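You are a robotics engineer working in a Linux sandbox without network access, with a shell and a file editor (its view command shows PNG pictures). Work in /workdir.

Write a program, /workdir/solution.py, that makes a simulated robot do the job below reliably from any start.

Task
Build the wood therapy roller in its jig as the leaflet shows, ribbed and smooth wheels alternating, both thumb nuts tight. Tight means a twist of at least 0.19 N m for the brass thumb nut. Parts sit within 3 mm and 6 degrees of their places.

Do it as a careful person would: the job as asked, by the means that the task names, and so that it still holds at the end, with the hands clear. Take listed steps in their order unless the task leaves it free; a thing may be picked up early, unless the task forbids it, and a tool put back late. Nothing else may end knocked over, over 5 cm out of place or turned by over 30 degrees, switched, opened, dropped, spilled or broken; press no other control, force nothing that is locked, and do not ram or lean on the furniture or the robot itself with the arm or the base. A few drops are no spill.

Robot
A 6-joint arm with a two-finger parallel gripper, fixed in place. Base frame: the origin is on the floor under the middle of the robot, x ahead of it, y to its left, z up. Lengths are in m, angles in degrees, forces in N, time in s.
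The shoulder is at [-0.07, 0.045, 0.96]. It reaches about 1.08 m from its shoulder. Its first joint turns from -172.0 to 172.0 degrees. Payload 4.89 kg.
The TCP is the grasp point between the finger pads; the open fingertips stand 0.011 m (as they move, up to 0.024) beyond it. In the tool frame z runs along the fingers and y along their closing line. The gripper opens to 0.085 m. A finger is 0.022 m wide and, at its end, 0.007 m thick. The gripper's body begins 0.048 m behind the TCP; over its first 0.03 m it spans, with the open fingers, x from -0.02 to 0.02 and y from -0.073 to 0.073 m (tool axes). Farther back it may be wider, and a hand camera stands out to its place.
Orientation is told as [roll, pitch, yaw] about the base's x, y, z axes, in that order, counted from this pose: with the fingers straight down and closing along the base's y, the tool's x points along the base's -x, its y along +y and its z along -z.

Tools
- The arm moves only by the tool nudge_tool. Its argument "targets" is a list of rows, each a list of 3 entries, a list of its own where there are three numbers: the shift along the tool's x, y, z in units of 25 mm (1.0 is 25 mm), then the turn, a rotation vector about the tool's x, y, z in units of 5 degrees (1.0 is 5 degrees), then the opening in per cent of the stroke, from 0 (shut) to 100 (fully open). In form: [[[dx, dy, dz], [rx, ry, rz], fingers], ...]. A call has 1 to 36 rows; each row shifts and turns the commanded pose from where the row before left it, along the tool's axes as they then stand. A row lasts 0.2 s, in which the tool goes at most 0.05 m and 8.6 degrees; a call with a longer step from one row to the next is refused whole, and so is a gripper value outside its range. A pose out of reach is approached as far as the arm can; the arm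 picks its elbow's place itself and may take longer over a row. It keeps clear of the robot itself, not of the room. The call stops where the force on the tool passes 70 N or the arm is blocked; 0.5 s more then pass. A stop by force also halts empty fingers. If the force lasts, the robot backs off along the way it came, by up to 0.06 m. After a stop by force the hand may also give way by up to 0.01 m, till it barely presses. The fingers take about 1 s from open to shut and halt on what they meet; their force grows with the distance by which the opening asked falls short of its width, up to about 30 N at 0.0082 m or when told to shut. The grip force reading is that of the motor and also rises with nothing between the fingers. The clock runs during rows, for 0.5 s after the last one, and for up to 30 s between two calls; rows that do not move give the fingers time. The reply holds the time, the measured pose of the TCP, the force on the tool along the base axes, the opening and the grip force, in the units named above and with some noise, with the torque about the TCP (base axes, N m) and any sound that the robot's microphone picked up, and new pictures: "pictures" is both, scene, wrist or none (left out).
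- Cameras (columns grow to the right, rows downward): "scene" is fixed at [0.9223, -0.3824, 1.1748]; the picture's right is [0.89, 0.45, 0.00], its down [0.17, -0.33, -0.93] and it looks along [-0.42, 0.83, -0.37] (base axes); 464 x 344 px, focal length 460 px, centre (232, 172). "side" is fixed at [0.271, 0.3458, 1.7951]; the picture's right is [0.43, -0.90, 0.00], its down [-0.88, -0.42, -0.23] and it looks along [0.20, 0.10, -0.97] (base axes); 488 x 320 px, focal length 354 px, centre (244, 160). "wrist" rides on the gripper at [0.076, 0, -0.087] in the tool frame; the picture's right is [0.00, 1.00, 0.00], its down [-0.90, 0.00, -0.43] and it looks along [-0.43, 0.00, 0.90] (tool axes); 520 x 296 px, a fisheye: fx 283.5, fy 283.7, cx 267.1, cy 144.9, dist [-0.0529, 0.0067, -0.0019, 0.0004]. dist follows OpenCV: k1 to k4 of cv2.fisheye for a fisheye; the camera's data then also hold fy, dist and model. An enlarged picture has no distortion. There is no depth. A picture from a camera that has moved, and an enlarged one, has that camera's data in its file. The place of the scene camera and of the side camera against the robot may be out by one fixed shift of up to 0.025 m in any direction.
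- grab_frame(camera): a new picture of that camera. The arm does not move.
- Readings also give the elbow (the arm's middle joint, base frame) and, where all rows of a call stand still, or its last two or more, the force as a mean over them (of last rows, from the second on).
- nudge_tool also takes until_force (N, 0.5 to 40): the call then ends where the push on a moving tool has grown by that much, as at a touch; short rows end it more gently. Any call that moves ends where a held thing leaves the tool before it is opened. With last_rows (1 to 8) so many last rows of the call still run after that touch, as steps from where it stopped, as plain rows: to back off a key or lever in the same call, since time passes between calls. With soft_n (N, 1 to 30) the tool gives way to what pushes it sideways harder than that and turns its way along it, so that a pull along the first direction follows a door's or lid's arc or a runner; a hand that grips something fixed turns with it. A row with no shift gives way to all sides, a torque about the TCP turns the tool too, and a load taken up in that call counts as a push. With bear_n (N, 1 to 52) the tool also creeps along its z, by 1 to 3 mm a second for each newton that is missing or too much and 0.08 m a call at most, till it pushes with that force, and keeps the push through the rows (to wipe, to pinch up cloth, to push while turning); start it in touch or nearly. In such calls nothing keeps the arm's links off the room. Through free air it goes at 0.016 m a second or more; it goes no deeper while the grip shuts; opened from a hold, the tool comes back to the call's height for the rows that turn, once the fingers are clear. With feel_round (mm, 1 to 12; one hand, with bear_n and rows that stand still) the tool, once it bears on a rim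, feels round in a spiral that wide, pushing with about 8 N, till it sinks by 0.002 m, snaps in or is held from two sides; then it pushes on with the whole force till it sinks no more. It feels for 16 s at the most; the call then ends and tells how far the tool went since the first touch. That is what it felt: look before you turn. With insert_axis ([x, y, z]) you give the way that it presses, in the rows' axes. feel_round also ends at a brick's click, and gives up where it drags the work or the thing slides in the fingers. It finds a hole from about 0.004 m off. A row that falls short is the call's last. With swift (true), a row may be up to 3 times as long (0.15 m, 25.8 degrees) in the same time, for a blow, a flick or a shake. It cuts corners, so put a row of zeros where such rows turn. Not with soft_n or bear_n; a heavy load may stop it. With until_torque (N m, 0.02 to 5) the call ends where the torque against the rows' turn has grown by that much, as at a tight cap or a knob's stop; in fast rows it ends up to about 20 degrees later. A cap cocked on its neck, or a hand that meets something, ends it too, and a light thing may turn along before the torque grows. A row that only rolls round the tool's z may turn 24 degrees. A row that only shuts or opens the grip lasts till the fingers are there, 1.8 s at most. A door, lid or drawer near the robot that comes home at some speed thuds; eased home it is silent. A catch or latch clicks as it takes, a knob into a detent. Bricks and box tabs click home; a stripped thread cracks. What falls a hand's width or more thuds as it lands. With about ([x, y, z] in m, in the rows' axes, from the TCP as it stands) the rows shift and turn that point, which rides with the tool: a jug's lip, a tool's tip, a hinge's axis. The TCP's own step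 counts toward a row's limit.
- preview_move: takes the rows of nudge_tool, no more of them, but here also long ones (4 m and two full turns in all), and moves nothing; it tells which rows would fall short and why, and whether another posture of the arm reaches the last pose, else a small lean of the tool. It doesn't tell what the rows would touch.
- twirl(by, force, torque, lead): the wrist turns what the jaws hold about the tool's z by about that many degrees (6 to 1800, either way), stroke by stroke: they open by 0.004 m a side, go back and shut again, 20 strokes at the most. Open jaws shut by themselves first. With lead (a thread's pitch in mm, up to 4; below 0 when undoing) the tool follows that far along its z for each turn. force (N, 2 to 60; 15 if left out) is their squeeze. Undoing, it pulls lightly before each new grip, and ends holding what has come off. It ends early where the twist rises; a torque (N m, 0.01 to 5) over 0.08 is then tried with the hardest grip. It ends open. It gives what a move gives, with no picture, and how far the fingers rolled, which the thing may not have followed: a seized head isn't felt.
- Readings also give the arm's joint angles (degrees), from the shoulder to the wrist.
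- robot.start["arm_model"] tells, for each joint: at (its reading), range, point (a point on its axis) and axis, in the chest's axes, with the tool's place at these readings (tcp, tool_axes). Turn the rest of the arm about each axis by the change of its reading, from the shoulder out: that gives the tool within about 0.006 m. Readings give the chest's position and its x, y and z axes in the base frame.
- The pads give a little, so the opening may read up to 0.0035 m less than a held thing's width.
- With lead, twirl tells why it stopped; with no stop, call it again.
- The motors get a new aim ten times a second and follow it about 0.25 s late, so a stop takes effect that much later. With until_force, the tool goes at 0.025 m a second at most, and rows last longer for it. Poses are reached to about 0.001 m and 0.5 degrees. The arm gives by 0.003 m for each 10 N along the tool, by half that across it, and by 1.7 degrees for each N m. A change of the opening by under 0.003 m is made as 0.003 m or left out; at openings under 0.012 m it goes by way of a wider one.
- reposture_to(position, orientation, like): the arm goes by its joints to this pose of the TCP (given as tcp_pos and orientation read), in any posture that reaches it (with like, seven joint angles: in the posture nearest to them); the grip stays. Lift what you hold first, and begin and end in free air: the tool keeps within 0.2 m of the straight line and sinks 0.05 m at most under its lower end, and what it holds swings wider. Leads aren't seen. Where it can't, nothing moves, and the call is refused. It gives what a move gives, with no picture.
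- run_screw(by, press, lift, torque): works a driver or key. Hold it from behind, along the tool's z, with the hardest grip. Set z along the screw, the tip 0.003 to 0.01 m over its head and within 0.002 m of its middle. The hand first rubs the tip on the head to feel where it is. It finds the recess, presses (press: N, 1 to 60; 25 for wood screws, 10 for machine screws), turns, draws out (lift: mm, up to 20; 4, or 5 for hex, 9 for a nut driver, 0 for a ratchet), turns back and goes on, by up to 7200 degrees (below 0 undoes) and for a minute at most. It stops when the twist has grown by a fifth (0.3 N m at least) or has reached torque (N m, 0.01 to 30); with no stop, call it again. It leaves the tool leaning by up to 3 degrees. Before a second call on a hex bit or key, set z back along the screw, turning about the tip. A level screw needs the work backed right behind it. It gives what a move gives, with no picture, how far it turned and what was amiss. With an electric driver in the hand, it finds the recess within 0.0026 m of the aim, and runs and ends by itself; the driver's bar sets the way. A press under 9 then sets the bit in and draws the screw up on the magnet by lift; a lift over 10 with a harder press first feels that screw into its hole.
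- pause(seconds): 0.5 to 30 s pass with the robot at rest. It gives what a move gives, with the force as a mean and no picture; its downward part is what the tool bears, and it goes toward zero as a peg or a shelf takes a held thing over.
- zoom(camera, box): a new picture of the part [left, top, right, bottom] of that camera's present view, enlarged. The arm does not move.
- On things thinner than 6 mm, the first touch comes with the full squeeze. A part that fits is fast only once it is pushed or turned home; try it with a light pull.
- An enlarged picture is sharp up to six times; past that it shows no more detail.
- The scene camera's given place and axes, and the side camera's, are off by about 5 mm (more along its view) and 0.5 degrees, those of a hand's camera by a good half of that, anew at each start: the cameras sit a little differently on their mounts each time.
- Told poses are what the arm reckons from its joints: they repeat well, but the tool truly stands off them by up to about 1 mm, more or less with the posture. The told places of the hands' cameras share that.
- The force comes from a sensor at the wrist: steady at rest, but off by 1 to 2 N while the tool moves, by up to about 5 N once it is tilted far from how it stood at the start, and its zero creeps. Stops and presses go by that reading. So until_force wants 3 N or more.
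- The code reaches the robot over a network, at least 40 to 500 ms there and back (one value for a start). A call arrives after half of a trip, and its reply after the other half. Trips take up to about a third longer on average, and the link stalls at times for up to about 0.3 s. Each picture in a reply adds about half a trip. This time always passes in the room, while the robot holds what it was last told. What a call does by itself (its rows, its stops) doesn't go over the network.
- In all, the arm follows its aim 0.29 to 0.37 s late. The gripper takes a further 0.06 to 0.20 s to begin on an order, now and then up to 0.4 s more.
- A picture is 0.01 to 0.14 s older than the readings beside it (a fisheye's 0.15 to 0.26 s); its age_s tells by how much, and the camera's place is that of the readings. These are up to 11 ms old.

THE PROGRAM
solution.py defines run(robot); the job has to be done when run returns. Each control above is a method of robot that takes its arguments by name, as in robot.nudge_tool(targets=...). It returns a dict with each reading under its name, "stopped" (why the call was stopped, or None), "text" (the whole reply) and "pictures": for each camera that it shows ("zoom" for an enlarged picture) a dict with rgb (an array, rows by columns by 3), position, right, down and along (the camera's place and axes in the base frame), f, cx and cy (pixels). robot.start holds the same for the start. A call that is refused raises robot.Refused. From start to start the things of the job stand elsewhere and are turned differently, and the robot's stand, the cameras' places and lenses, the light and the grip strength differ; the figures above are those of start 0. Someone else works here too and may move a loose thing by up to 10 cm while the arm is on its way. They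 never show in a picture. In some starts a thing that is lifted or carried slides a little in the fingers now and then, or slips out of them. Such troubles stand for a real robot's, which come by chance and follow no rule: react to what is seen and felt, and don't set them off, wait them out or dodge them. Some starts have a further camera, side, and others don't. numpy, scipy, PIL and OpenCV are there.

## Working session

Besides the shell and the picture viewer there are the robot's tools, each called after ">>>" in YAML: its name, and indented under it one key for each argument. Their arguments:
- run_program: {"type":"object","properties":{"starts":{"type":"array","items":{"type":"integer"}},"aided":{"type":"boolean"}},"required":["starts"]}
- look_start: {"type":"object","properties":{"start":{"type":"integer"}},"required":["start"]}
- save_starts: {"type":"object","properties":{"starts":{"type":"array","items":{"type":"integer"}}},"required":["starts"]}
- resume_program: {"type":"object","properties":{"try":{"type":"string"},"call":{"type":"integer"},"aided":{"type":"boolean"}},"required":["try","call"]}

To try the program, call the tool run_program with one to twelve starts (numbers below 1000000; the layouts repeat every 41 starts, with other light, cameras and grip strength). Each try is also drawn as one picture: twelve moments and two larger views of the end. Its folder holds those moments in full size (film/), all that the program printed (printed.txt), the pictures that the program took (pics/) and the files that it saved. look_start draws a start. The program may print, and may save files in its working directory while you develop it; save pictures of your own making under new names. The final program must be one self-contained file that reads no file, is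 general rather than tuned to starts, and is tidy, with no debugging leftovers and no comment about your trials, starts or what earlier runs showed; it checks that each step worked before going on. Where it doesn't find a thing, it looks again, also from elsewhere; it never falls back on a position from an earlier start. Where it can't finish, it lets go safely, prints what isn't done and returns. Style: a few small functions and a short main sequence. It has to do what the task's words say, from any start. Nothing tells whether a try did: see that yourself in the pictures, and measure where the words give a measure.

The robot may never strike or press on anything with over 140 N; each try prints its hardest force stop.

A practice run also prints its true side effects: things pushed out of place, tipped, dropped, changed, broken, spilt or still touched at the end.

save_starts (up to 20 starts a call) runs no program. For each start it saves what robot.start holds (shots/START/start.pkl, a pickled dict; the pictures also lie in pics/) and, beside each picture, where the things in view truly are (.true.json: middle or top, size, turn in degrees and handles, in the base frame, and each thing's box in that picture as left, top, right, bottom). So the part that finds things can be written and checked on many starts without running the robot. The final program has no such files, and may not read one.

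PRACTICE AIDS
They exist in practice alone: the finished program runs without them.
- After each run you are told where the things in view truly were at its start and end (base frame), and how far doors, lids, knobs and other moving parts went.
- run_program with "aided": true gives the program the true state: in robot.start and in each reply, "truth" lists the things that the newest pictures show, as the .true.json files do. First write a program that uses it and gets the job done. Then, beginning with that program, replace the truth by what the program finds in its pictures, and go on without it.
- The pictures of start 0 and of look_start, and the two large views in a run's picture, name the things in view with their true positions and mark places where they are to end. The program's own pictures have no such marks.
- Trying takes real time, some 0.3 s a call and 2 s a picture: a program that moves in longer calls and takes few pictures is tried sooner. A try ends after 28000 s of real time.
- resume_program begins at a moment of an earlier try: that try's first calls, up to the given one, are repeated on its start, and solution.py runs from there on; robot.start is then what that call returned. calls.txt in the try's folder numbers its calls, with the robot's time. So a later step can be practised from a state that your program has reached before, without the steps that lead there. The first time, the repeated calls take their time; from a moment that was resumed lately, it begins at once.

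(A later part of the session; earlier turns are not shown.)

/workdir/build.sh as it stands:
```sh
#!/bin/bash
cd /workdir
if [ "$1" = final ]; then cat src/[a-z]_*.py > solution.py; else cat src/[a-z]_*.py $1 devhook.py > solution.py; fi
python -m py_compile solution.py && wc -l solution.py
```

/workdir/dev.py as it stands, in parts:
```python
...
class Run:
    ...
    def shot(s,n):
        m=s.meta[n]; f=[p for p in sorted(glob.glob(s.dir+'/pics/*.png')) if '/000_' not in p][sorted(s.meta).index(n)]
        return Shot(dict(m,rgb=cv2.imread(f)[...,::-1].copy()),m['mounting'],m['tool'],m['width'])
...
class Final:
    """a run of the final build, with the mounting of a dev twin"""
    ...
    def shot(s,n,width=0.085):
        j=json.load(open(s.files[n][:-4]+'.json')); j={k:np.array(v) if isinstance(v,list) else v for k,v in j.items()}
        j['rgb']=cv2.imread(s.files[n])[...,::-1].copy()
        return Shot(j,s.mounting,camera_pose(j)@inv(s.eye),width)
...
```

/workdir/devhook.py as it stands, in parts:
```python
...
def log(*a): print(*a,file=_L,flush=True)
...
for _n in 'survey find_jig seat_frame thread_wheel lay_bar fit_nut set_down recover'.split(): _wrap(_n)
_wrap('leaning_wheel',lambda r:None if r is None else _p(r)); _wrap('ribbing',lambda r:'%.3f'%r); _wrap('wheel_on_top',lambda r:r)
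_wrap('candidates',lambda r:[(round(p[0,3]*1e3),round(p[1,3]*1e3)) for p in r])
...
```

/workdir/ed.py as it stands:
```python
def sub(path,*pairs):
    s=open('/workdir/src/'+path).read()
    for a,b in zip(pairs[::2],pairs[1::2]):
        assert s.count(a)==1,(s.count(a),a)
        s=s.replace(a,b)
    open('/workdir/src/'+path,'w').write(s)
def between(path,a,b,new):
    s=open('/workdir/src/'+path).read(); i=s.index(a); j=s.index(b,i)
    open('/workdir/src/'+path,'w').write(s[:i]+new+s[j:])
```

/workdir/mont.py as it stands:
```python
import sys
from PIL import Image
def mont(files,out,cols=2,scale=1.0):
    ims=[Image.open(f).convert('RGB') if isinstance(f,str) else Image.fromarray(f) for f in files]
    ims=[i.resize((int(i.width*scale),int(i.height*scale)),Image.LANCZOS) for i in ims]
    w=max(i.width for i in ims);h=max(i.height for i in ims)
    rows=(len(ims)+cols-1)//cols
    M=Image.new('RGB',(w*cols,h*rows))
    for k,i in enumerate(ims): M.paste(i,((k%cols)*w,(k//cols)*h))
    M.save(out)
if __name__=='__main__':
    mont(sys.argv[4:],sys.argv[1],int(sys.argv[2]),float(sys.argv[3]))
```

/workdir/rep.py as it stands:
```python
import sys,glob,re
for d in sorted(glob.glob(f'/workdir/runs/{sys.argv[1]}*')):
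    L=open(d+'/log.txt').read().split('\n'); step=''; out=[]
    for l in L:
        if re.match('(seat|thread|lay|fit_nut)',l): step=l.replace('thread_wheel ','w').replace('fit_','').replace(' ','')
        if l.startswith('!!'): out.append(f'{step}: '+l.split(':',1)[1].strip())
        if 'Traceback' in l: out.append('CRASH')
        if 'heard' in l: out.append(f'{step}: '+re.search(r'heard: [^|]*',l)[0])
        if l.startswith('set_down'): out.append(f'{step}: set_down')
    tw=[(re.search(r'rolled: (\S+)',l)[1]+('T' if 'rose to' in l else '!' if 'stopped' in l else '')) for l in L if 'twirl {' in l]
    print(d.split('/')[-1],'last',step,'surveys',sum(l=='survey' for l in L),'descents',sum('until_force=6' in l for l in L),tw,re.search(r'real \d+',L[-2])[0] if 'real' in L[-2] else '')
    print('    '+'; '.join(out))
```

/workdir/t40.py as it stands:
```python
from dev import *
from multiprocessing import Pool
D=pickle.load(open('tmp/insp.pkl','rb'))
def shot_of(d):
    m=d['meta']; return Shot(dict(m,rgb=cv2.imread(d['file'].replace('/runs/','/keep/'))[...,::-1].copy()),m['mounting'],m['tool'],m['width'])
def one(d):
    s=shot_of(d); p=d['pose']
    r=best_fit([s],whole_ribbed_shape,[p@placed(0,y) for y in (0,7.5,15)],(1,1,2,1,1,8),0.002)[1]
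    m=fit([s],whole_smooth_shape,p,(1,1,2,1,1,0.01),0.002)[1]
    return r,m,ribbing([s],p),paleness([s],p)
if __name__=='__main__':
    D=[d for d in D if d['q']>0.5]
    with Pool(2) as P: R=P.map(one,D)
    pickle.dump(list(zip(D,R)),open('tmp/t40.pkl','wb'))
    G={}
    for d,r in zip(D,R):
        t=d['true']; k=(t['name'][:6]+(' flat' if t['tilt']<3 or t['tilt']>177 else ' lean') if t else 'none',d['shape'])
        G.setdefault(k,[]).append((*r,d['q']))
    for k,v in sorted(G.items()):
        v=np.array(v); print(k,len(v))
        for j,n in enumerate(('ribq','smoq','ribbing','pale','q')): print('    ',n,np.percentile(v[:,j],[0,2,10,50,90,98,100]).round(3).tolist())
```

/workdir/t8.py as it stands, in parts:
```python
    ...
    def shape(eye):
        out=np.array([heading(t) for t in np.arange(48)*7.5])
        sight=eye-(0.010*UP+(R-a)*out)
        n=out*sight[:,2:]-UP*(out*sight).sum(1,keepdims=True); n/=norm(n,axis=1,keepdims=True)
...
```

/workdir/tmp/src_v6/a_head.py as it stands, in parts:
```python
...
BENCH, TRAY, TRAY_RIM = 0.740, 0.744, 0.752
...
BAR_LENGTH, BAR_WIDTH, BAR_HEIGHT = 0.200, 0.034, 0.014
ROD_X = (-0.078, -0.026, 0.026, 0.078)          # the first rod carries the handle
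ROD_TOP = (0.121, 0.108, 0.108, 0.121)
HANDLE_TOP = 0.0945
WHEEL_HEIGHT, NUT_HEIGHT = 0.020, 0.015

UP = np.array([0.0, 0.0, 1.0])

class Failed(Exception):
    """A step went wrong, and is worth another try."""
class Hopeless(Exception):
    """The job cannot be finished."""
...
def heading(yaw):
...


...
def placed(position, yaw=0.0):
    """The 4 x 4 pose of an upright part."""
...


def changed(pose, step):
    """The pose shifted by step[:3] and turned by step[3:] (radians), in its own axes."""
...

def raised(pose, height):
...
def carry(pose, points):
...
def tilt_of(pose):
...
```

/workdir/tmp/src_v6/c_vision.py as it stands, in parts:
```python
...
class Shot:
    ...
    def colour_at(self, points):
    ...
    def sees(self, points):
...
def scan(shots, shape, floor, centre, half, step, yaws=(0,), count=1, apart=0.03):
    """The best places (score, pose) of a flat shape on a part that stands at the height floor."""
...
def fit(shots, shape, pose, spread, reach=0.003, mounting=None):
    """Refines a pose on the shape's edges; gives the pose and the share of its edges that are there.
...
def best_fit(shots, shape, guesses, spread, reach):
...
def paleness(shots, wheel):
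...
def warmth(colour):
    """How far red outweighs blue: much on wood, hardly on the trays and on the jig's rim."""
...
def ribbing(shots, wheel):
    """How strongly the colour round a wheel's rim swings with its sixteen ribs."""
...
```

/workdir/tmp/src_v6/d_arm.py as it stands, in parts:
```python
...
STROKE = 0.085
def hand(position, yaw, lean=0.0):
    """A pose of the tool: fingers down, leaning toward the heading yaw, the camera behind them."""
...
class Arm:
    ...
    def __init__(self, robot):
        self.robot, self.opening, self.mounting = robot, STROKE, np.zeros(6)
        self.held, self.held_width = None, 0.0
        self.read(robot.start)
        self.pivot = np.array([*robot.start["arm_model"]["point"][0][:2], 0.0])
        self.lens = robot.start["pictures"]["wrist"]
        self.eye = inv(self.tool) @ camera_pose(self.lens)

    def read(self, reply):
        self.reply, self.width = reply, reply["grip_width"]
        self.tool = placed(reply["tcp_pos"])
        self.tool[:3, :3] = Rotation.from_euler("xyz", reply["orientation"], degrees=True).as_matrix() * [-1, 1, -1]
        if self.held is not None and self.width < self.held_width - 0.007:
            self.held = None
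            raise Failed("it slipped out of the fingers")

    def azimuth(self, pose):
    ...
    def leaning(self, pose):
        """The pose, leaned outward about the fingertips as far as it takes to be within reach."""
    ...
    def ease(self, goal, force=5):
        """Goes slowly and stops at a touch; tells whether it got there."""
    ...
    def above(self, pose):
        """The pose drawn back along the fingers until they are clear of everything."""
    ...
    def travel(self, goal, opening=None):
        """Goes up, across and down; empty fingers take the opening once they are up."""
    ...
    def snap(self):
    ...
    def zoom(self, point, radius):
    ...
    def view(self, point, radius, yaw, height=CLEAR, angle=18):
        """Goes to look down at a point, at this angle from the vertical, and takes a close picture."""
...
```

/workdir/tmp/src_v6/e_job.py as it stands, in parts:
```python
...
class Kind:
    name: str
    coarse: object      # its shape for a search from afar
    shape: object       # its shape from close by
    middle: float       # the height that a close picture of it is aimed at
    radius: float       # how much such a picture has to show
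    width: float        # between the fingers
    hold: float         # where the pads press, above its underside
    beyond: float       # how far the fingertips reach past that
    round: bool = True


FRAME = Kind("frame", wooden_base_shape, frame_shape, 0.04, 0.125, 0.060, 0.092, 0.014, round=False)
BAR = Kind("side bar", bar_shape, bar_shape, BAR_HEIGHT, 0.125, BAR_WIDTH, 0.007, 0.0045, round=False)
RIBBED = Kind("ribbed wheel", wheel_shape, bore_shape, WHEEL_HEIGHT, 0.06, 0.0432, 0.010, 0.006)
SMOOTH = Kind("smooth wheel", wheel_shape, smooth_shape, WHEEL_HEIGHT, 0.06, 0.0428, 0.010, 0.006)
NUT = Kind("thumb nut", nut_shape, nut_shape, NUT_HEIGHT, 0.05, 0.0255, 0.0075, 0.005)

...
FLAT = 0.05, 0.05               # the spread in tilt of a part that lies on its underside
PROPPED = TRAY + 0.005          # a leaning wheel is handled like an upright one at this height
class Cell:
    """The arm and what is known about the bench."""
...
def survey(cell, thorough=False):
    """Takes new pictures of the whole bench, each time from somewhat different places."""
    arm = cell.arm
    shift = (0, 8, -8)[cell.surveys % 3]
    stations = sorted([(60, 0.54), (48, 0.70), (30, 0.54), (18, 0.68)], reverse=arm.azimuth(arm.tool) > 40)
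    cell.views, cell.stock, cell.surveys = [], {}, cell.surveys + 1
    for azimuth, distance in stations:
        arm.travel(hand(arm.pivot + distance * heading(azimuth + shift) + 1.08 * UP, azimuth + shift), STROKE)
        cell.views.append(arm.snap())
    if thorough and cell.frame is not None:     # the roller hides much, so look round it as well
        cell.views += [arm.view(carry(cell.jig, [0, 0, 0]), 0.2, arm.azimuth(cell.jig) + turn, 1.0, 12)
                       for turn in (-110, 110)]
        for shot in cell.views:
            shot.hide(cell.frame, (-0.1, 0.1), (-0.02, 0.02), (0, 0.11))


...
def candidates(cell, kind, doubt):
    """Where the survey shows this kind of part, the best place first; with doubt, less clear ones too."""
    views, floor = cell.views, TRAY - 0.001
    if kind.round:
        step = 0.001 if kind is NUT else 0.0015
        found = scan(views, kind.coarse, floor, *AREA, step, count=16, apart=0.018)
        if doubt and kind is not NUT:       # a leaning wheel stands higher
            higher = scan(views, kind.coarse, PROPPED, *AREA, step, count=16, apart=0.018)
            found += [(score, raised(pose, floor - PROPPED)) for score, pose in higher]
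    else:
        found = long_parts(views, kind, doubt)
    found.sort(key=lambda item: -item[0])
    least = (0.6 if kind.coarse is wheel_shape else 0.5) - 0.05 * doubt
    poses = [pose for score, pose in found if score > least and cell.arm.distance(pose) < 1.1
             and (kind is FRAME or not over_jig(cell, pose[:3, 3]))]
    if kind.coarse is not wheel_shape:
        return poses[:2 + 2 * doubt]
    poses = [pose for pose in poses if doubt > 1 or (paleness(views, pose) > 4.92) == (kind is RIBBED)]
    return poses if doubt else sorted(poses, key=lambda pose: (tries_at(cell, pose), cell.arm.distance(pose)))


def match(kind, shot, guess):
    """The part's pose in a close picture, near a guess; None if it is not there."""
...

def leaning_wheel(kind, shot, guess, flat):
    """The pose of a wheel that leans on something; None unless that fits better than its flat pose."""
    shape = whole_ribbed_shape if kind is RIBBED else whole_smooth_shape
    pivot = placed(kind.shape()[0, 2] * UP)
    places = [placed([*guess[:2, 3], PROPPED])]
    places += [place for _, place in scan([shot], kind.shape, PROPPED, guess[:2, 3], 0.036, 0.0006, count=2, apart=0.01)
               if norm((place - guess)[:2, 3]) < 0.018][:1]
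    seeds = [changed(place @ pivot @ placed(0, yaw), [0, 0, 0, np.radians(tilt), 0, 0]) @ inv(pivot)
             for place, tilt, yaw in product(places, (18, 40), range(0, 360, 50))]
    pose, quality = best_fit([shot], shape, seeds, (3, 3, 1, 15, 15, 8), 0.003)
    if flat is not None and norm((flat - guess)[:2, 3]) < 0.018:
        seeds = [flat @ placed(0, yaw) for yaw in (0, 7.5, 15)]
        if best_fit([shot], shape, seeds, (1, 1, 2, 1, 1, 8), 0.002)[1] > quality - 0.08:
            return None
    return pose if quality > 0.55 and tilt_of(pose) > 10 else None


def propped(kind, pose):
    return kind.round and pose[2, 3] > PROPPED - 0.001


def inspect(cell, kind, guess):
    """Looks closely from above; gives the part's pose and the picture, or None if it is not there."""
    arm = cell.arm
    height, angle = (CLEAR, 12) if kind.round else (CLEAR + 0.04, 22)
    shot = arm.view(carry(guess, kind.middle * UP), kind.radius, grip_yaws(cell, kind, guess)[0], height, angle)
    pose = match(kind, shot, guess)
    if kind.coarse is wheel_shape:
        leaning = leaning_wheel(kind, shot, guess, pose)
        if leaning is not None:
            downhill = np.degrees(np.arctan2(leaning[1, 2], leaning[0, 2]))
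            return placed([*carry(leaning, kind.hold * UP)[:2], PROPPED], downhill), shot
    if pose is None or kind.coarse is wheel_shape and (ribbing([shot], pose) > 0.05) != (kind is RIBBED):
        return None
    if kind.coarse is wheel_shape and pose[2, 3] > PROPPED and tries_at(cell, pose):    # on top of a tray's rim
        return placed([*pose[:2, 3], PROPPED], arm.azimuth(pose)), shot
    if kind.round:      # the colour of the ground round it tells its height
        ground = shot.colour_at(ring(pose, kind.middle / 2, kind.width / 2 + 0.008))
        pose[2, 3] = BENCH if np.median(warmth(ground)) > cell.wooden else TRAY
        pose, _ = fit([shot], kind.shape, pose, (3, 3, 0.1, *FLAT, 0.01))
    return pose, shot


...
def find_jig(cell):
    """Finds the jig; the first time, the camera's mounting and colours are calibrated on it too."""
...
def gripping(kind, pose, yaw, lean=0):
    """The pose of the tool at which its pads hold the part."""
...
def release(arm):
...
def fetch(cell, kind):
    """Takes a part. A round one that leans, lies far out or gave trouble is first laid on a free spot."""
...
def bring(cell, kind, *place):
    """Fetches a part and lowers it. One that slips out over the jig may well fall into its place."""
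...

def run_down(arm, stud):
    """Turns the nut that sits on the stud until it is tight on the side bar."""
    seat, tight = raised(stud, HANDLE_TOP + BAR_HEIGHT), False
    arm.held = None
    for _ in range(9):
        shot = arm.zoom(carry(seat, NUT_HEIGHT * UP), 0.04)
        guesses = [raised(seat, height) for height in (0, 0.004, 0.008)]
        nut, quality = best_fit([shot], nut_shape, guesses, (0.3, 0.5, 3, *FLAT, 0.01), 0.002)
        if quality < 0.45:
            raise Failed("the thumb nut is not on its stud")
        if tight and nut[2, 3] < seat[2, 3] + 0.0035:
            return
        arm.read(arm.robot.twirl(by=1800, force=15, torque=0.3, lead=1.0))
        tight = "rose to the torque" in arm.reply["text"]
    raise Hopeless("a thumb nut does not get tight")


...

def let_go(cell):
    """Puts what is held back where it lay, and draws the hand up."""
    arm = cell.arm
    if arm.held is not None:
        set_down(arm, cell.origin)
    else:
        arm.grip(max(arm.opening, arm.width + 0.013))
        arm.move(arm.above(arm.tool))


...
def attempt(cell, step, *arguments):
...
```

```bash
cd /workdir && python - <<'E'
from ed import *
sub('d_arm.py',
"""        self.held, self.held_width = None, 0.0
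""","""        self.held, self.held_width = None, 0.0
        self.losses = []        # where the tool was each time a part slipped out
""",
"""            self.held = None
            raise Failed("it slipped""","""            self.held = None
            self.losses.append(self.tool)
            raise Failed("it slipped""")
sub('e_job.py',
"""    coarse: object      # its shape for a search from afar
    shape: object       # its shape from close by
""","""    coarse: object      # its shape for a search from afar
    shape: object       # its shape from close by
    whole: object       # a shape that also tells how it leans
""",
'wooden_base_shape, frame_shape, 0.04','wooden_base_shape, frame_shape, frame_shape, 0.04',
'bar_shape, bar_shape, BAR_HEIGHT','bar_shape, bar_shape, bar_shape, BAR_HEIGHT',
'wheel_shape, bore_shape, WHEEL','wheel_shape, bore_shape, whole_ribbed_shape, WHEEL',
'wheel_shape, smooth_shape, WHEEL','wheel_shape, smooth_shape, whole_smooth_shape, WHEEL',
'nut_shape, nut_shape, NUT','nut_shape, nut_shape, nut_shape, NUT',
"""    if thorough and cell.frame is not None:     # the roller hides much, so look round it as well
        cell.views += [arm.view(carry(cell.jig, [0, 0, 0]), 0.2, arm.azimuth(cell.jig) + turn, 1.0, 12)
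                       for turn in (-110, 110)]
""","""    if thorough and cell.frame is not None:     # look round the roller as well, and where parts have fallen
        cell.views += [arm.view(np.array([*place[:2, 3], BENCH]), 0.2, arm.azimuth(place) + turn, 1.0, 12)
                       for place in (cell.jig, *arm.losses) for turn in (-110, 110)]
""",
"""            found += [(score, raised(pose, floor - PROPPED)) for score, pose in higher]
""","""            for place, shot in product(cell.arm.losses, views):     # it may show its face to one view alone
                higher += scan([shot], kind.coarse, PROPPED, place[:2, 3], 0.15, step, count=2, apart=0.018)
            found += [(score, raised(pose, floor - PROPPED)) for score, pose in higher]
""")
between('e_job.py','def leaning_wheel','def propped','''def outline_share(kind, shot, pose):
    """How much of the whole outline of such a part shows at this pose."""
    seeds = [pose @ placed(0, yaw) for yaw in (0, 7.5, 15)]
    return best_fit([shot], kind.whole, seeds, (1, 1, 2, 1, 1, 8), 0.002)[1]


def wheel_kind(shot, pose):
    """Tells a wheel's kind by a vote of its outline, its ribs and its shade; None if it is no wheel."""
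    ribbed, smooth = (outline_share(kind, shot, pose) for kind in (RIBBED, SMOOTH))
    votes = sum([ribbed > smooth, ribbing([shot], pose) > 0.025, paleness([shot], pose) > 4.62])
    return None if max(ribbed, smooth) < 0.45 else RIBBED if votes > 1 else SMOOTH


def leaning_wheel(kind, shot, guess, flat):
    """The pose of a wheel that leans on something; None unless that fits better than its flat pose."""
    pivot = placed(kind.shape()[0, 2] * UP)
    places = [placed([*guess[:2, 3], PROPPED])]
    places += [place for _, place in scan([shot], kind.shape, PROPPED, guess[:2, 3], 0.036, 0.0006, count=2, apart=0.01)
               if norm((place - guess)[:2, 3]) < 0.018][:1]
    seeds = [changed(place @ pivot @ placed(0, yaw), [0, 0, 0, np.radians(tilt), 0, 0]) @ inv(pivot)
             for place, tilt, yaw in product(places, (18, 40), range(0, 360, 50))]
    pose, quality = best_fit([shot], kind.whole, seeds, (3, 3, 1, 15, 15, 8), 0.003)
    if flat is not None and norm((flat - guess)[:2, 3]) < 0.018 and outline_share(kind, shot, flat) > quality - 0.08:
        return None
    return pose if quality > 0.55 and tilt_of(pose) > 10 else None


''')
sub('e_job.py',"""        if leaning is not None:
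""","""        if leaning is not None and wheel_kind(shot, leaning) is kind:
""","(ribbing([shot], pose) > 0.05) != (kind is RIBBED):","wheel_kind(shot, pose) is not kind:")
between('e_job.py','def run_down','def let_go','''def nut_on(shots, stud):
    """The pose of the nut on this stud; None if there is none."""
    seat = raised(stud, NUT_SEAT)
    guesses = [guess for height in (0, 0.004, 0.008)
               for _, guess in scan(shots, nut_shape, seat[2, 3] + height, seat[:2, 3], 0.02, 0.0004)]
    nut, quality = best_fit(shots, nut_shape, [seat, *guesses], (1, 1, 3, *FLAT, 0.01), 0.002)
    return nut if quality > 0.6 and norm((nut - seat)[:2, 3]) < 0.005 else None


def run_down(arm, stud):
    """Turns the nut that sits on the stud until it is tight on the side bar."""
    arm.held, tight = None, False
    for _ in range(9):
        nut = nut_on([arm.zoom(carry(stud, (NUT_SEAT + NUT_HEIGHT) * UP), 0.04)], stud)
        if nut is None:
            raise Failed("the thumb nut is not on its stud")
        if tight and nut[2, 3] < stud[2, 3] + NUT_SEAT + 0.0035:
            return
        arm.read(arm.robot.twirl(by=1800, force=15, torque=0.3, lead=1.0))
        tight = "rose to the torque" in arm.reply["text"]
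    raise Hopeless("a thumb nut does not get tight")


def fit_nut(cell, rod):
    arm = cell.arm
    stud = cell.frame @ placed([ROD_X[rod], 0, 0])
    shots = [arm.view(carry(stud, ROD_TOP[rod] * UP), 0.03, arm.azimuth(stud) + turn) for turn in (70, -70)]
    nut = nut_on(shots, stud)
    if nut is None:
        stud, quality = fit(shots, stud_shape, stud, (2, 2, 0.5, *FLAT, 0.01), 0.002)
        if quality < 0.4:
            raise Failed("a stud is not where it was")
        nut = raised(stud, ROD_TOP[rod] - 0.006)
        bring(cell, NUT, nut, 0.006, 0.0008)
    if arm.held is None:
        tool = arm.leaning(gripping(NUT, nut, arm.azimuth(nut)))
        arm.travel(arm.above(tool), NUT.width + 0.014)
        arm.ease(tool)
    run_down(arm, stud)
    release(arm)


''')
sub('a_head.py',"WHEEL_HEIGHT, NUT_HEIGHT = 0.020, 0.015\n","WHEEL_HEIGHT, NUT_HEIGHT = 0.020, 0.015\nNUT_SEAT = HANDLE_TOP + BAR_HEIGHT\n")
E
cat > t43.py <<'E'
from t40 import *
def two(d):
    s=shot_of(d); kind=RIBBED if d['shape']=='bore_shape' else SMOOTH
    p=match(kind,s,d['guess']); l=leaning_wheel(kind,s,d['guess'],p); q=l if l is not None else p
    if q is None: return None
    k=wheel_kind(s,q)
    return l is not None,k and k.name[:6],outline_share(RIBBED,s,q),outline_share(SMOOTH,s,q),ribbing([s],q),paleness([s],q)
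if __name__=='__main__':
    with Pool(2) as P: R=P.map(two,D)
    from collections import Counter
    C=Counter(); 
    for d,r in zip(D,R):
        t=d['true']; k=(t['name'][:6]+(' flat' if t['tilt']<3 or t['tilt']>177 else ' lean') if t else 'none',d['shape'])
        C[k,r and r[:2]]+=1
        if r and r[1] and sum([r[2]>r[3],r[4]>0.025,r[5]>4.62])in(1,2): print(d['run'],d['n'],k,r[:2],np.round(r[2:],3).tolist())
    for k,v in sorted(C.items(),key=str): print(k,v)
E
time python t43.py
```

```text
028_start12 222 ('smooth flat', 'smooth_shape') (False, 'smooth') [0.42, 0.615, 0.045, 4.394]
028_start3 306 ('smooth flat', 'smooth_shape') (False, 'smooth') [0.409, 0.625, 0.063, 4.11]
(('none', 'bore_shape'), (False, None)) 1
(('none', 'bore_shape'), None) 5
(('none', 'smooth_shape'), None) 8
(('ribbed flat', 'bore_shape'), (False, 'ribbed')) 138
(('ribbed flat', 'smooth_shape'), None) 1
(('ribbed lean', 'bore_shape'), (True, 'ribbed')) 19
(('smooth flat', 'bore_shape'), (False, 'smooth')) 4
(('smooth flat', 'smooth_shape'), (False, 'smooth')) 135
(('smooth lean', 'smooth_shape'), (True, 'smooth')) 19
real	3m19.796s
user	6m12.949s
sys	0m1.008s
```

```bash
cd /workdir && cat > t44.py <<'E'
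from dev import *
# nut_on: on all pictures of the run-down, and on the bare studs
_bf=best_fit; Q=[]
def best_fit(*a):
    r=_bf(*a); Q.append(r[1]); return r
import os
for d in sorted(glob.glob('runs/0*/meta.pkl')):
    name=d.split('/')[1]
    if int(name[:3])<26: continue
    R=Run(name); out=[]; stud=None; seen=set()
    for f in R.fits:
        if f['who']=='fit_nut':
            stud=f['pose']; n=nut_on([R.shot(k) for k in f['n']],f['prior']); out.append('| bare %.2f%s'%(Q[-1],'' if n is None else ' WRONG'))
        if f['who']=='run_down' and f['n'][0] not in seen:
            seen.add(f['n'][0]); n=nut_on([R.shot(f['n'][0])],stud)
            out.append('%.2f:%s'%(Q[-1],'NONE' if n is None else '%.1f'%((n[2,3]-stud[2,3]-NUT_SEAT)*1e3)))
    if out: print(name,*out)
F=Final('030_start39','031_start39')
st=[f for f in F.fits if f['who']=='fit_nut' and f['shape']=='stud_shape'][-1]
stud,q=fit([F.shot(n) for n in (442,444)],stud_shape,st['pose'],(2,2,0.5,*FLAT,0.01),0.002)
for ns,w in (([486],.0335),([488],.0335),([490],.0335),([508,510],.085)):
    n=nut_on([F.shot(k,w) for k in ns],stud); print(ns,Q[-1],(n-raised(stud,NUT_SEAT))[:3,3]*1e3)
E
time python t44.py
```

```text
Traceback (most recent call last):
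  File "/workdir/t44.py", line 13, in <module>
    stud=f['pose']; n=nut_on([R.shot(k) for k in f['n']],f['prior']); out.append('| bare %.2f%s'%(Q[-1],'' if n is None else ' WRONG'))
                                                                                                  ~^^^^
IndexError: list index out of range

real	0m0.785s
user	0m0.792s
sys	0m0.058s
```

```bash
cd /workdir && sed -i 's/^import os/import dev; dev.best_fit=best_fit/' t44.py && time python t44.py
```

```text
028_start12 | bare 0.28 1.00:4.0 0.91:2.0 0.97:-1.1 1.00:-1.4 | bare 0.29 0.95:5.4 0.94:1.3 0.96:-0.8 0.97:-3.1
028_start3 | bare 0.21 0.95:6.3 0.97:3.9 0.95:1.2 1.00:-0.4 | bare 0.30 0.98:5.8 0.99:2.9 0.99:1.2 0.99:-1.0
028_start4 | bare 0.31 0.98:5.0 0.95:1.4 0.99:-0.5 1.00:-2.1 | bare 0.24 | bare 0.23 1.00:4.6 0.91:4.5 0.97:-0.8 0.97:-3.1
029_start7 | bare 0.22 0.91:2.6 0.99:1.1 0.99:-1.8 0.93:-1.2 | bare 0.26 0.86:2.9 1.00:1.0 0.97:-1.1 0.97:-3.2
031_start39 | bare 0.25 1.00:5.1 0.94:2.4 0.99:-0.0 0.97:-0.9 | bare 0.24 0.97:4.8 0.97:3.8 0.95:0.9 0.80:0.3
031_start40 | bare 0.24 1.00:5.6 0.95:2.9 0.90:0.8 0.79:0.9 | bare 0.30 | bare 0.31 1.00:5.6 0.97:2.7 0.97:0.2 0.99:-1.4
[486] 0.85 [-1.01  0.22  7.79]
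[488] 0.975 [-2.14 -0.59  2.99]
[490] 0.9625 [-2.88  0.6   1.1 ]
[508, 510] 0.8125 [-2.03  0.71  1.6 ]
real	0m9.927s
user	0m9.599s
sys	0m0.243s
```

```bash
cd /workdir && python - <<'E'
from ed import *
between('e_job.py','def run_down','def let_go','''def stud_views(arm, stud):
    return [arm.view(carry(stud, ROD_TOP[0] * UP), 0.03, arm.azimuth(stud) + turn) for turn in (70, -70)]


def run_down(arm, stud):
    """Turns the nut that sits on the stud until it is tight."""
    arm.held = None
    for _ in range(9):
        if nut_on([arm.zoom(carry(stud, ROD_TOP[0] * UP), 0.04)], stud) is None:
            raise Failed("the thumb nut is not on its stud")
        arm.read(arm.robot.twirl(by=1800, force=15, torque=0.3, lead=1.0))
        if "rose to the torque" in arm.reply["text"]:
            return
    raise Failed("the thumb nut does not get tight")


def fit_nut(cell, rod):
    arm, stud = cell.arm, cell.frame @ placed([ROD_X[rod], 0, 0])
    shots = stud_views(arm, stud)
    nut = nut_on(shots, stud)
    if nut is None:
        stud, quality = fit(shots, stud_shape, stud, (2, 2, 0.5, *FLAT, 0.01), 0.002)
        if quality < 0.4:
            raise Failed("a stud is not where it was")
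        nut = raised(stud, ROD_TOP[rod] - 0.006)
        bring(cell, NUT, nut, 0.006, 0.0008)
    if arm.held is None:
        tool = arm.leaning(gripping(NUT, nut, arm.azimuth(nut)))
        arm.travel(arm.above(tool), NUT.width + 0.014)
        arm.ease(tool)
    run_down(arm, stud)
    release(arm)
    nut = nut_on(stud_views(arm, stud), stud)
    if nut is None or nut[2, 3] > stud[2, 3] + NUT_SEAT + 0.0025:
        raise Failed("the thumb nut is not down on the side bar")


''')
E
sed -i "s/_wrap('ribbing',lambda r:'%.3f'%r);/_wrap('ribbing',lambda r:'%.3f'%r); _wrap('wheel_kind',lambda r:r and r.name); _wrap('nut_on',lambda r:None if r is None else _p(r));/" devhook.py
cat > x14.py <<'E'

def rim_point(cell, start, yaw):
    pts=np.array([[*(start[:2]+d*heading(yaw)[:2]),TRAY_RIM] for d in np.arange(0.0,0.4,0.001)])
    w=[]
    for p in pts:
        c=[warmth(s.colour_at(p[None,None]))[0,0] for s in cell.views[:] if s.sees(p[None,None])[0,0]]
        w.append(np.median(c)>cell.wooden if c else True)
    w=np.array(w)
    for i in range(len(w)-60):
        if w[i:i+60].mean()>0.9 and w[i]: return pts[i]
def run(robot):
    global candidates
    cell=Cell(robot); arm=cell.arm; find_jig(cell); attempt(cell,seat_frame)
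    rng=np.random.default_rng(int(abs(cell.jig[0,3])*1e7)%100000)
    for kind in (RIBBED,SMOOTH): cell.stock[kind]=candidates(cell,kind,0)
    allw=sorted(cell.stock[RIBBED]+cell.stock[SMOOTH],key=arm.distance)
    mid=np.mean([p[:3,3] for p in allw[:8]],0)
    plan=[]
    for off,yaw in((-0.06,45),(0.0,45),(0.06,45),(-0.02,135),(0.05,135)):
        p=rim_point(cell,mid+off*heading(yaw+90 if yaw==45 else 45),yaw)
        if p is None: continue
        p=p+rng.uniform(0.004,0.017)*heading(yaw)+0.003*UP
        if min(norm((w[:3,3]-p)[:2]) for w in allw)>0.05: plan.append((p,yaw))
    kinds=[RIBBED,SMOOTH,RIBBED,SMOOTH,RIBBED]; done=0
    for (p,yaw),kind in zip(plan,kinds):
        try:
            fetch(cell,kind); cell.stock[kind].pop(0)
            goal=placed(p,yaw); arm.travel(arm.leaning(raised(goal,0.03)@inv(arm.held))); arm.ease(arm.leaning(goal@inv(arm.held)))
            arm.losses.append(placed(rng.uniform(-0.04,0.04,3))@arm.tool); release(arm); done+=1
        except (Failed,Hopeless) as e: log('TEST skip',e); let_go(cell); break
    keep=cell.stock[RIBBED]+cell.stock[SMOOTH]; _c=candidates
    candidates=lambda c,k,d:[p for p in _c(c,k,d) if min(norm((p-w)[:2,3]) for w in keep)>0.02]
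    arm.travel(hand(arm.pivot+0.6*heading(55)+1.05*UP,55),STROKE); arm.snap()
    print('TEST',done,[(x['name'][:6],np.round(np.array(x['centre'])*1e3).astype(int).tolist(),round(x['tilt'])) for x in _T['truth'] if 1<x['tilt']<179 or x['centre'][2]>0.757 and 'frame' not in x['name']])
    survey(cell)
    for layer,rod in [(0,1),(0,2),(0,3),(1,1),(1,2)][:done]:
        try: attempt(cell,thread_wheel,layer,rod)
        except Hopeless as e: print('hopeless',layer,rod,e); let_go(cell); break
E
./build.sh x14.py
```

```text
1219 solution.py
```

>>> run_program:
  starts: [40,36,38,32]
  aided: true

```text
start 40: the program ran to its end; ended at 2074 s after 954 calls; force stops 0; side effects: none; picture: runs/032_start40/film.png
truly, at the start (base frame, m): roller jig middle [0.587, 0.44, 0.751], turned 40.0 degrees; roller frame middle [0.683, 0.301, 0.805], turned 55.0 degrees; side bar middle [0.736, 0.264, 0.751], turned 55.0 degrees; ribbed pale wheel middle [0.37, 0.625, 0.754], turned -45.0 degrees; smooth dark wheel middle [0.249, 0.627, 0.754], turned 159.0 degrees; ribbed pale wheel middle [0.422, 0.782, 0.754], turned -45.0 degrees; smooth dark wheel middle [0.481, 0.72, 0.754], turned 10.0 degrees; ribbed pale wheel middle [0.37, 0.52, 0.754], turned -45.0 degrees; smooth dark wheel middle [0.527, 0.677, 0.754], turned -45.0 degrees; ribbed pale wheel middle [0.317, 0.572, 0.754], turned -45.0 degrees; smooth dark wheel middle [0.38, 0.728, 0.754], turned -180.0 degrees; ribbed pale wheel middle [0.474, 0.625, 0.754], turned -45.0 degrees; smooth dark wheel middle [0.314, 0.666, 0.754], turned 85.0 degrees; ribbed pale wheel middle [0.531, 0.803, 0.75], turned 16.0 degrees; smooth dark wheel middle [0.422, 0.572, 0.754], turned -45.0 degrees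; brass thumb nut middle [0.76, 0.199, 0.751], turned -35.0 degrees
truly, at the end (base frame, m): roller jig middle [0.587, 0.44, 0.751], turned 40.0 degrees; roller frame middle [0.587, 0.441, 0.816], turned -140.0 degrees; side bar middle [0.742, 0.258, 0.751], turned 47.0 degrees; ribbed pale wheel middle [0.37, 0.625, 0.754], turned -45.0 degrees; smooth dark wheel middle [0.607, 0.458, 0.799], turned -134.0 degrees; ribbed pale wheel middle [0.422, 0.782, 0.754], turned -45.0 degrees; smooth dark wheel middle [0.481, 0.72, 0.754], turned 10.0 degrees; ribbed pale wheel middle [0.528, 0.391, 0.779], turned 1.0 degrees; smooth dark wheel middle [0.527, 0.677, 0.754], turned -45.0 degrees; ribbed pale wheel middle [0.607, 0.458, 0.779], turned -98.0 degrees; smooth dark wheel middle [0.38, 0.728, 0.754], turned -180.0 degrees; ribbed pale wheel middle [0.474, 0.625, 0.754], turned -45.0 degrees; smooth dark wheel middle [0.314, 0.666, 0.754], turned 85.0 degrees; ribbed pale wheel middle [0.531, 0.803, 0.75], turned 16.0 degrees; smooth dark wheel middle [0.567, 0.425, 0.779], turned -138.0 degrees; brass thumb nut middle [0.76, 0.199, 0.751], turned -35.0 degrees
TEST 4 [('smooth', [474, 805, 756], 31), ('ribbed', [554, 726, 757], 27), ('ribbed', [258, 695, 757], 28), ('smooth', [305, 742, 757], 31)]

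start 36: the program ran to its end; ended at 928 s after 425 calls; force stops 0; side effects: none; picture: runs/032_start36/film.png
truly, at the start (base frame, m): roller jig middle [0.631, 0.445, 0.751], turned -118.0 degrees; roller frame middle [0.764, 0.274, 0.805], turned 36.0 degrees; side bar middle [0.802, 0.221, 0.751], turned 36.0 degrees; ribbed pale wheel middle [0.37, 0.624, 0.754], turned -45.0 degrees; smooth dark wheel middle [0.265, 0.624, 0.754], turned -45.0 degrees; ribbed pale wheel middle [0.422, 0.781, 0.754], turned -45.0 degrees; smooth dark wheel middle [0.422, 0.677, 0.754], turned -45.0 degrees; ribbed pale wheel middle [0.37, 0.52, 0.754], turned -45.0 degrees; smooth dark wheel middle [0.567, 0.755, 0.75], turned 172.0 degrees; ribbed pale wheel middle [0.317, 0.572, 0.754], turned -45.0 degrees; smooth dark wheel middle [0.37, 0.729, 0.754], turned -45.0 degrees; ribbed pale wheel middle [0.503, 0.659, 0.754], turned 81.0 degrees; smooth dark wheel middle [0.317, 0.677, 0.754], turned -45.0 degrees; ribbed pale wheel middle [0.474, 0.729, 0.754], turned -45.0 degrees; smooth dark wheel middle [0.422, 0.572, 0.754], turned -45.0 degrees; brass thumb nut middle [0.803, 0.152, 0.751], turned -54.0 degrees
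truly, at the end (base frame, m): roller jig middle [0.631, 0.445, 0.751], turned -118.0 degrees; roller frame middle [0.631, 0.444, 0.816], turned 62.0 degrees; side bar middle [0.802, 0.221, 0.751], turned 36.0 degrees; ribbed pale wheel middle [0.37, 0.624, 0.754], turned -45.0 degrees; smooth dark wheel middle [0.643, 0.468, 0.779], turned -3.0 degrees; ribbed pale wheel middle [0.422, 0.781, 0.754], turned -45.0 degrees; smooth dark wheel middle [0.422, 0.677, 0.754], turned -45.0 degrees; ribbed pale wheel middle [0.502, 0.775, 0.758], turned -73.0 degrees; smooth dark wheel middle [0.567, 0.755, 0.75], turned 172.0 degrees; ribbed pale wheel middle [0.619, 0.422, 0.779], turned -45.0 degrees; smooth dark wheel middle [0.37, 0.729, 0.754], turned -45.0 degrees; ribbed pale wheel middle [0.503, 0.659, 0.754], turned 81.0 degrees; smooth dark wheel middle [0.318, 0.677, 0.754], turned -45.0 degrees; ribbed pale wheel middle [0.474, 0.729, 0.754], turned -45.0 degrees; smooth dark wheel middle [0.422, 0.572, 0.754], turned -45.0 degrees; brass thumb nut middle [0.803, 0.152, 0.751], turned -54.0 degrees
TEST 3 [('smooth', [255, 691, 757], 32), ('ribbed', [502, 775, 758], 29), ('ribbed', [302, 749, 756], 21)]
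hopeless 0 3 no ribbed wheel is to be seen

start 38: the program ran to its end; ended at 335 s after 163 calls; force stops 0; side effects: none; picture: runs/032_start38/film.png
truly, at the start (base frame, m): roller jig middle [0.509, 0.482, 0.751], turned 52.0 degrees; roller frame middle [0.695, 0.36, 0.805], turned 27.0 degrees; side bar middle [0.725, 0.303, 0.751], turned 27.0 degrees; ribbed pale wheel middle [0.334, 0.66, 0.754], turned -45.0 degrees; smooth dark wheel middle [0.23, 0.66, 0.754], turned -45.0 degrees; ribbed pale wheel middle [0.386, 0.817, 0.754], turned -45.0 degrees; smooth dark wheel middle [0.387, 0.712, 0.754], turned -45.0 degrees; ribbed pale wheel middle [0.334, 0.555, 0.754], turned -45.0 degrees; smooth dark wheel middle [0.489, 0.829, 0.75], turned -45.0 degrees; ribbed pale wheel middle [0.295, 0.607, 0.754], turned -30.0 degrees; smooth dark wheel middle [0.334, 0.765, 0.754], turned -45.0 degrees; ribbed pale wheel middle [0.439, 0.66, 0.754], turned -45.0 degrees; smooth dark wheel middle [0.282, 0.712, 0.754], turned -45.0 degrees; ribbed pale wheel middle [0.452, 0.765, 0.754], turned 68.0 degrees; smooth dark wheel middle [0.387, 0.608, 0.754], turned -45.0 degrees; brass thumb nut middle [0.716, 0.235, 0.751], turned -63.0 degrees
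truly, at the end (base frame, m): roller jig middle [0.509, 0.482, 0.751], turned 52.0 degrees; roller frame middle [0.509, 0.483, 0.816], turned -129.0 degrees; side bar middle [0.725, 0.303, 0.751], turned 27.0 degrees; ribbed pale wheel middle [0.334, 0.66, 0.754], turned -45.0 degrees; smooth dark wheel middle [0.493, 0.462, 0.779], turned 25.0 degrees; ribbed pale wheel middle [0.525, 0.503, 0.779], turned 14.0 degrees; smooth dark wheel middle [0.387, 0.712, 0.754], turned -45.0 degrees; ribbed pale wheel middle [0.222, 0.732, 0.757], turned -3.0 degrees; smooth dark wheel middle [0.489, 0.829, 0.75], turned -45.0 degrees; ribbed pale wheel middle [0.295, 0.607, 0.754], turned -30.0 degrees; smooth dark wheel middle [0.334, 0.765, 0.754], turned -45.0 degrees; ribbed pale wheel middle [0.439, 0.66, 0.754], turned -45.0 degrees; smooth dark wheel middle [0.282, 0.712, 0.754], turned -45.0 degrees; ribbed pale wheel middle [0.452, 0.765, 0.754], turned 68.0 degrees; smooth dark wheel middle [0.387, 0.608, 0.754], turned -45.0 degrees; brass thumb nut middle [0.716, 0.235, 0.751], turned -63.0 degrees
TEST 2 [('smooth', [270, 781, 756], 29), ('ribbed', [222, 732, 757], 25)]

start 32: the program ran to its end; ended at 1185 s after 702 calls; force stops 0; side effects: none; picture: runs/032_start32/film.png
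truly, at the start (base frame, m): roller jig middle [0.64, 0.448, 0.751], turned -124.0 degrees; roller frame middle [0.861, 0.282, 0.805], turned 31.0 degrees; side bar middle [0.894, 0.227, 0.751], turned 31.0 degrees; ribbed pale wheel middle [0.482, 0.593, 0.754], turned -41.0 degrees; smooth dark wheel middle [0.377, 0.586, 0.754], turned -41.0 degrees; ribbed pale wheel middle [0.523, 0.753, 0.754], turned -41.0 degrees; smooth dark wheel middle [0.53, 0.649, 0.754], turned -41.0 degrees; ribbed pale wheel middle [0.489, 0.489, 0.754], turned -41.0 degrees; smooth dark wheel middle [0.65, 0.646, 0.754], turned -122.0 degrees; ribbed pale wheel middle [0.423, 0.545, 0.754], turned 42.0 degrees; smooth dark wheel middle [0.475, 0.697, 0.754], turned -41.0 degrees; ribbed pale wheel middle [0.586, 0.6, 0.754], turned -41.0 degrees; smooth dark wheel middle [0.426, 0.642, 0.754], turned -41.0 degrees; ribbed pale wheel middle [0.576, 0.68, 0.754], turned -43.0 degrees; smooth dark wheel middle [0.538, 0.545, 0.754], turned -41.0 degrees; brass thumb nut middle [0.889, 0.158, 0.751], turned -59.0 degrees
truly, at the end (base frame, m): roller jig middle [0.64, 0.448, 0.751], turned -124.0 degrees; roller frame middle [0.64, 0.447, 0.816], turned 56.0 degrees; side bar middle [0.894, 0.227, 0.751], turned 31.0 degrees; ribbed pale wheel middle [0.482, 0.593, 0.754], turned -41.0 degrees; smooth dark wheel middle [0.654, 0.469, 0.779], turned 67.0 degrees; ribbed pale wheel middle [0.523, 0.753, 0.754], turned -41.0 degrees; smooth dark wheel middle [0.53, 0.649, 0.754], turned -41.0 degrees; ribbed pale wheel middle [0.631, 0.728, 0.758], turned -83.0 degrees; smooth dark wheel middle [0.65, 0.646, 0.754], turned -122.0 degrees; ribbed pale wheel middle [0.626, 0.425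, 0.779], turned 95.0 degrees; smooth dark wheel middle [0.475, 0.697, 0.754], turned -41.0 degrees; ribbed pale wheel middle [0.586, 0.6, 0.754], turned -41.0 degrees; smooth dark wheel middle [0.426, 0.642, 0.754], turned -41.0 degrees; ribbed pale wheel middle [0.576, 0.681, 0.754], turned -43.0 degrees; smooth dark wheel middle [0.421, 0.716, 0.758], turned 119.0 degrees; brass thumb nut middle [0.889, 0.158, 0.751], turned -59.0 degrees
TEST 4 [('smooth', [582, 770, 758], 35), ('ribbed', [631, 728, 758], 30), ('ribbed', [370, 660, 758], 28), ('smooth', [421, 716, 758], 37)]
hopeless 0 3 no ribbed wheel is to be seen
```

```bash
cd /workdir; cp -rl runs/032* keep/; python rep.py 032; for s in 36 32; do echo == $s; awk '/^thread_wheel 0 3/{f=1} f' runs/032_start$s/log.txt | grep -v "^    #\|paleness\|ribbing\|outline_share" | cut -c1-190 | head -42; done
```

```text
032_start32 last w03 surveys 13 descents 3 [] real 900
    w01: set_down; w02: set_down; w03: no ribbed wheel is to be seen
032_start36 last w03 surveys 13 descents 3 [] real 706
    w01: set_down; w02: set_down; w02: the fingers missed the smooth wheel; w03: no ribbed wheel is to be seen
032_start38 last w02 surveys 4 descents 3 [] real 292
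    w02: set_down
032_start40 last w11 surveys 25 descents 5 [] real 1551
    seat_frame: it slipped out of the fingers; w01: set_down; w01: the ribbed wheel has slid in the fingers; w01: set_down; w01: set_down; w02: set_down; w03: set_down; w11: the fingers missed the smooth wheel; w11: the fingers missed the smooth wheel; w11: set_down
== 36
thread_wheel 0 3
   candidates [(370, 622), (503, 658), (473, 728), (420, 780)]
survey
   candidates [(370, 624), (503, 658), (475, 728), (422, 780)]
survey
   candidates [(421, 780), (418, 780), (367, 625), (498, 660), (370, 622), (422, 780), (475, 728), (505, 654), (503, 658), (373, 620), (420, 778), (369, 617), (473, 728), (504, 651)]
survey
   candidates [(421, 779), (418, 780), (367, 625), (498, 660), (370, 622), (422, 780), (505, 654), (503, 658), (475, 728), (469, 723), (472, 722), (372, 619), (375, 619), (370, 619), (420, 7
survey
   candidates [(316, 677), (316, 677), (370, 728), (421, 678), (367, 730), (567, 753), (421, 677), (316, 679), (319, 677), (316, 679), (372, 730), (562, 756), (424, 678), (424, 679), (313, 6
survey
!! FAILED in thread_wheel : no ribbed wheel is to be seen
{'n': 425, 'nudge_tool': 559, '#nudge_tool': 234, 'grab_frame': 37, '#grab_frame': 56, 'zoom': 66, '#zoom': 99, 'preview_move': 6, '#preview_move': 36} cpu 34.149916016 real 706.422139644622
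== 32
thread_wheel 0 3
   candidates [(479, 594), (584, 602), (575, 682), (521, 754)]
survey
   candidates [(479, 594), (584, 603), (575, 682), (521, 756)]
survey
   candidates [(574, 681), (521, 756), (573, 681), (521, 755), (520, 756), (574, 683), (575, 683), (518, 752), (570, 682), (568, 682), (569, 683), (479, 594), (575, 682), (521, 756), (584, 6
survey
   candidates [(521, 756), (518, 756), (574, 681), (521, 756), (573, 681), (575, 684), (575, 683), (570, 682), (518, 752), (574, 682), (568, 682), (479, 594), (568, 683), (521, 756), (584, 6
survey
   candidates [(424, 645), (473, 701), (424, 645), (470, 699), (470, 699), (473, 701), (529, 653), (528, 651), (531, 652), (529, 654), (525, 652), (530, 651), (476, 699), (473, 698), (473, 6
  fit match bore_shape [643] [416.2 720.0 743.5 y0.0 t0.0] q0.56 step [ 0.2 -0.2  0.5] true smooth dark wheel d=[-4.8  4. ] dz=9.5 yaw119 tilt37
  fit match bore_shape [643] [416.2 720.0 743.3 y0.0 t0.0] q0.56 step [ 0.2 -0.6  0.3] true smooth dark wheel d=[-4.8  4. ] dz=9.3 yaw119 tilt37
   leaning_wheel [425.3 713.7 748.3 y-112.6 t37.0]
   wheel_kind smooth wheel
   wheel_kind None
  fit match bore_shape [645] [416.1 720.4 743.7 y-0.0 t0.0] q0.56 step [0.1 0.1 0.7] true smooth dark wheel d=[-4.9  4.4] dz=9.7 yaw119 tilt37
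  fit match bore_shape [645] [416.2 720.4 743.5 y0.0 t0.0] q0.56 step [ 0.1 -0.6  0.5] true smooth dark wheel d=[-4.8  4.4] dz=9.5 yaw119 tilt37
   leaning_wheel None
   wheel_kind None
  fit match bore_shape [647] [416.5 720.0 743.3 y-0.0 t0.0] q0.54 step [0.5 0.  0.3] true smooth dark wheel d=[-4.5  4. ] dz=9.3 yaw119 tilt37
  fit match bore_shape [647] [416.5 720.0 743.2 y0.0 t0.0] q0.52 step [ 0.1 -0.4  0.2] true smooth dark wheel d=[-4.5  4. ] dz=9.2 yaw119 tilt37
   leaning_wheel [424.2 713.1 749.8 y-116.2 t34.3]
   wheel_kind smooth wheel
   wheel_kind None
survey
!! FAILED in thread_wheel : no ribbed wheel is to be seen
{'n': 702, 'nudge_tool': 680, '#nudge_tool': 267, 'grab_frame': 38, '#grab_frame': 56, 'zoom': 88, '#zoom': 126, 'preview_move': 47, '#preview_move': 253} cpu 44.075339951 real 900.787590503
```

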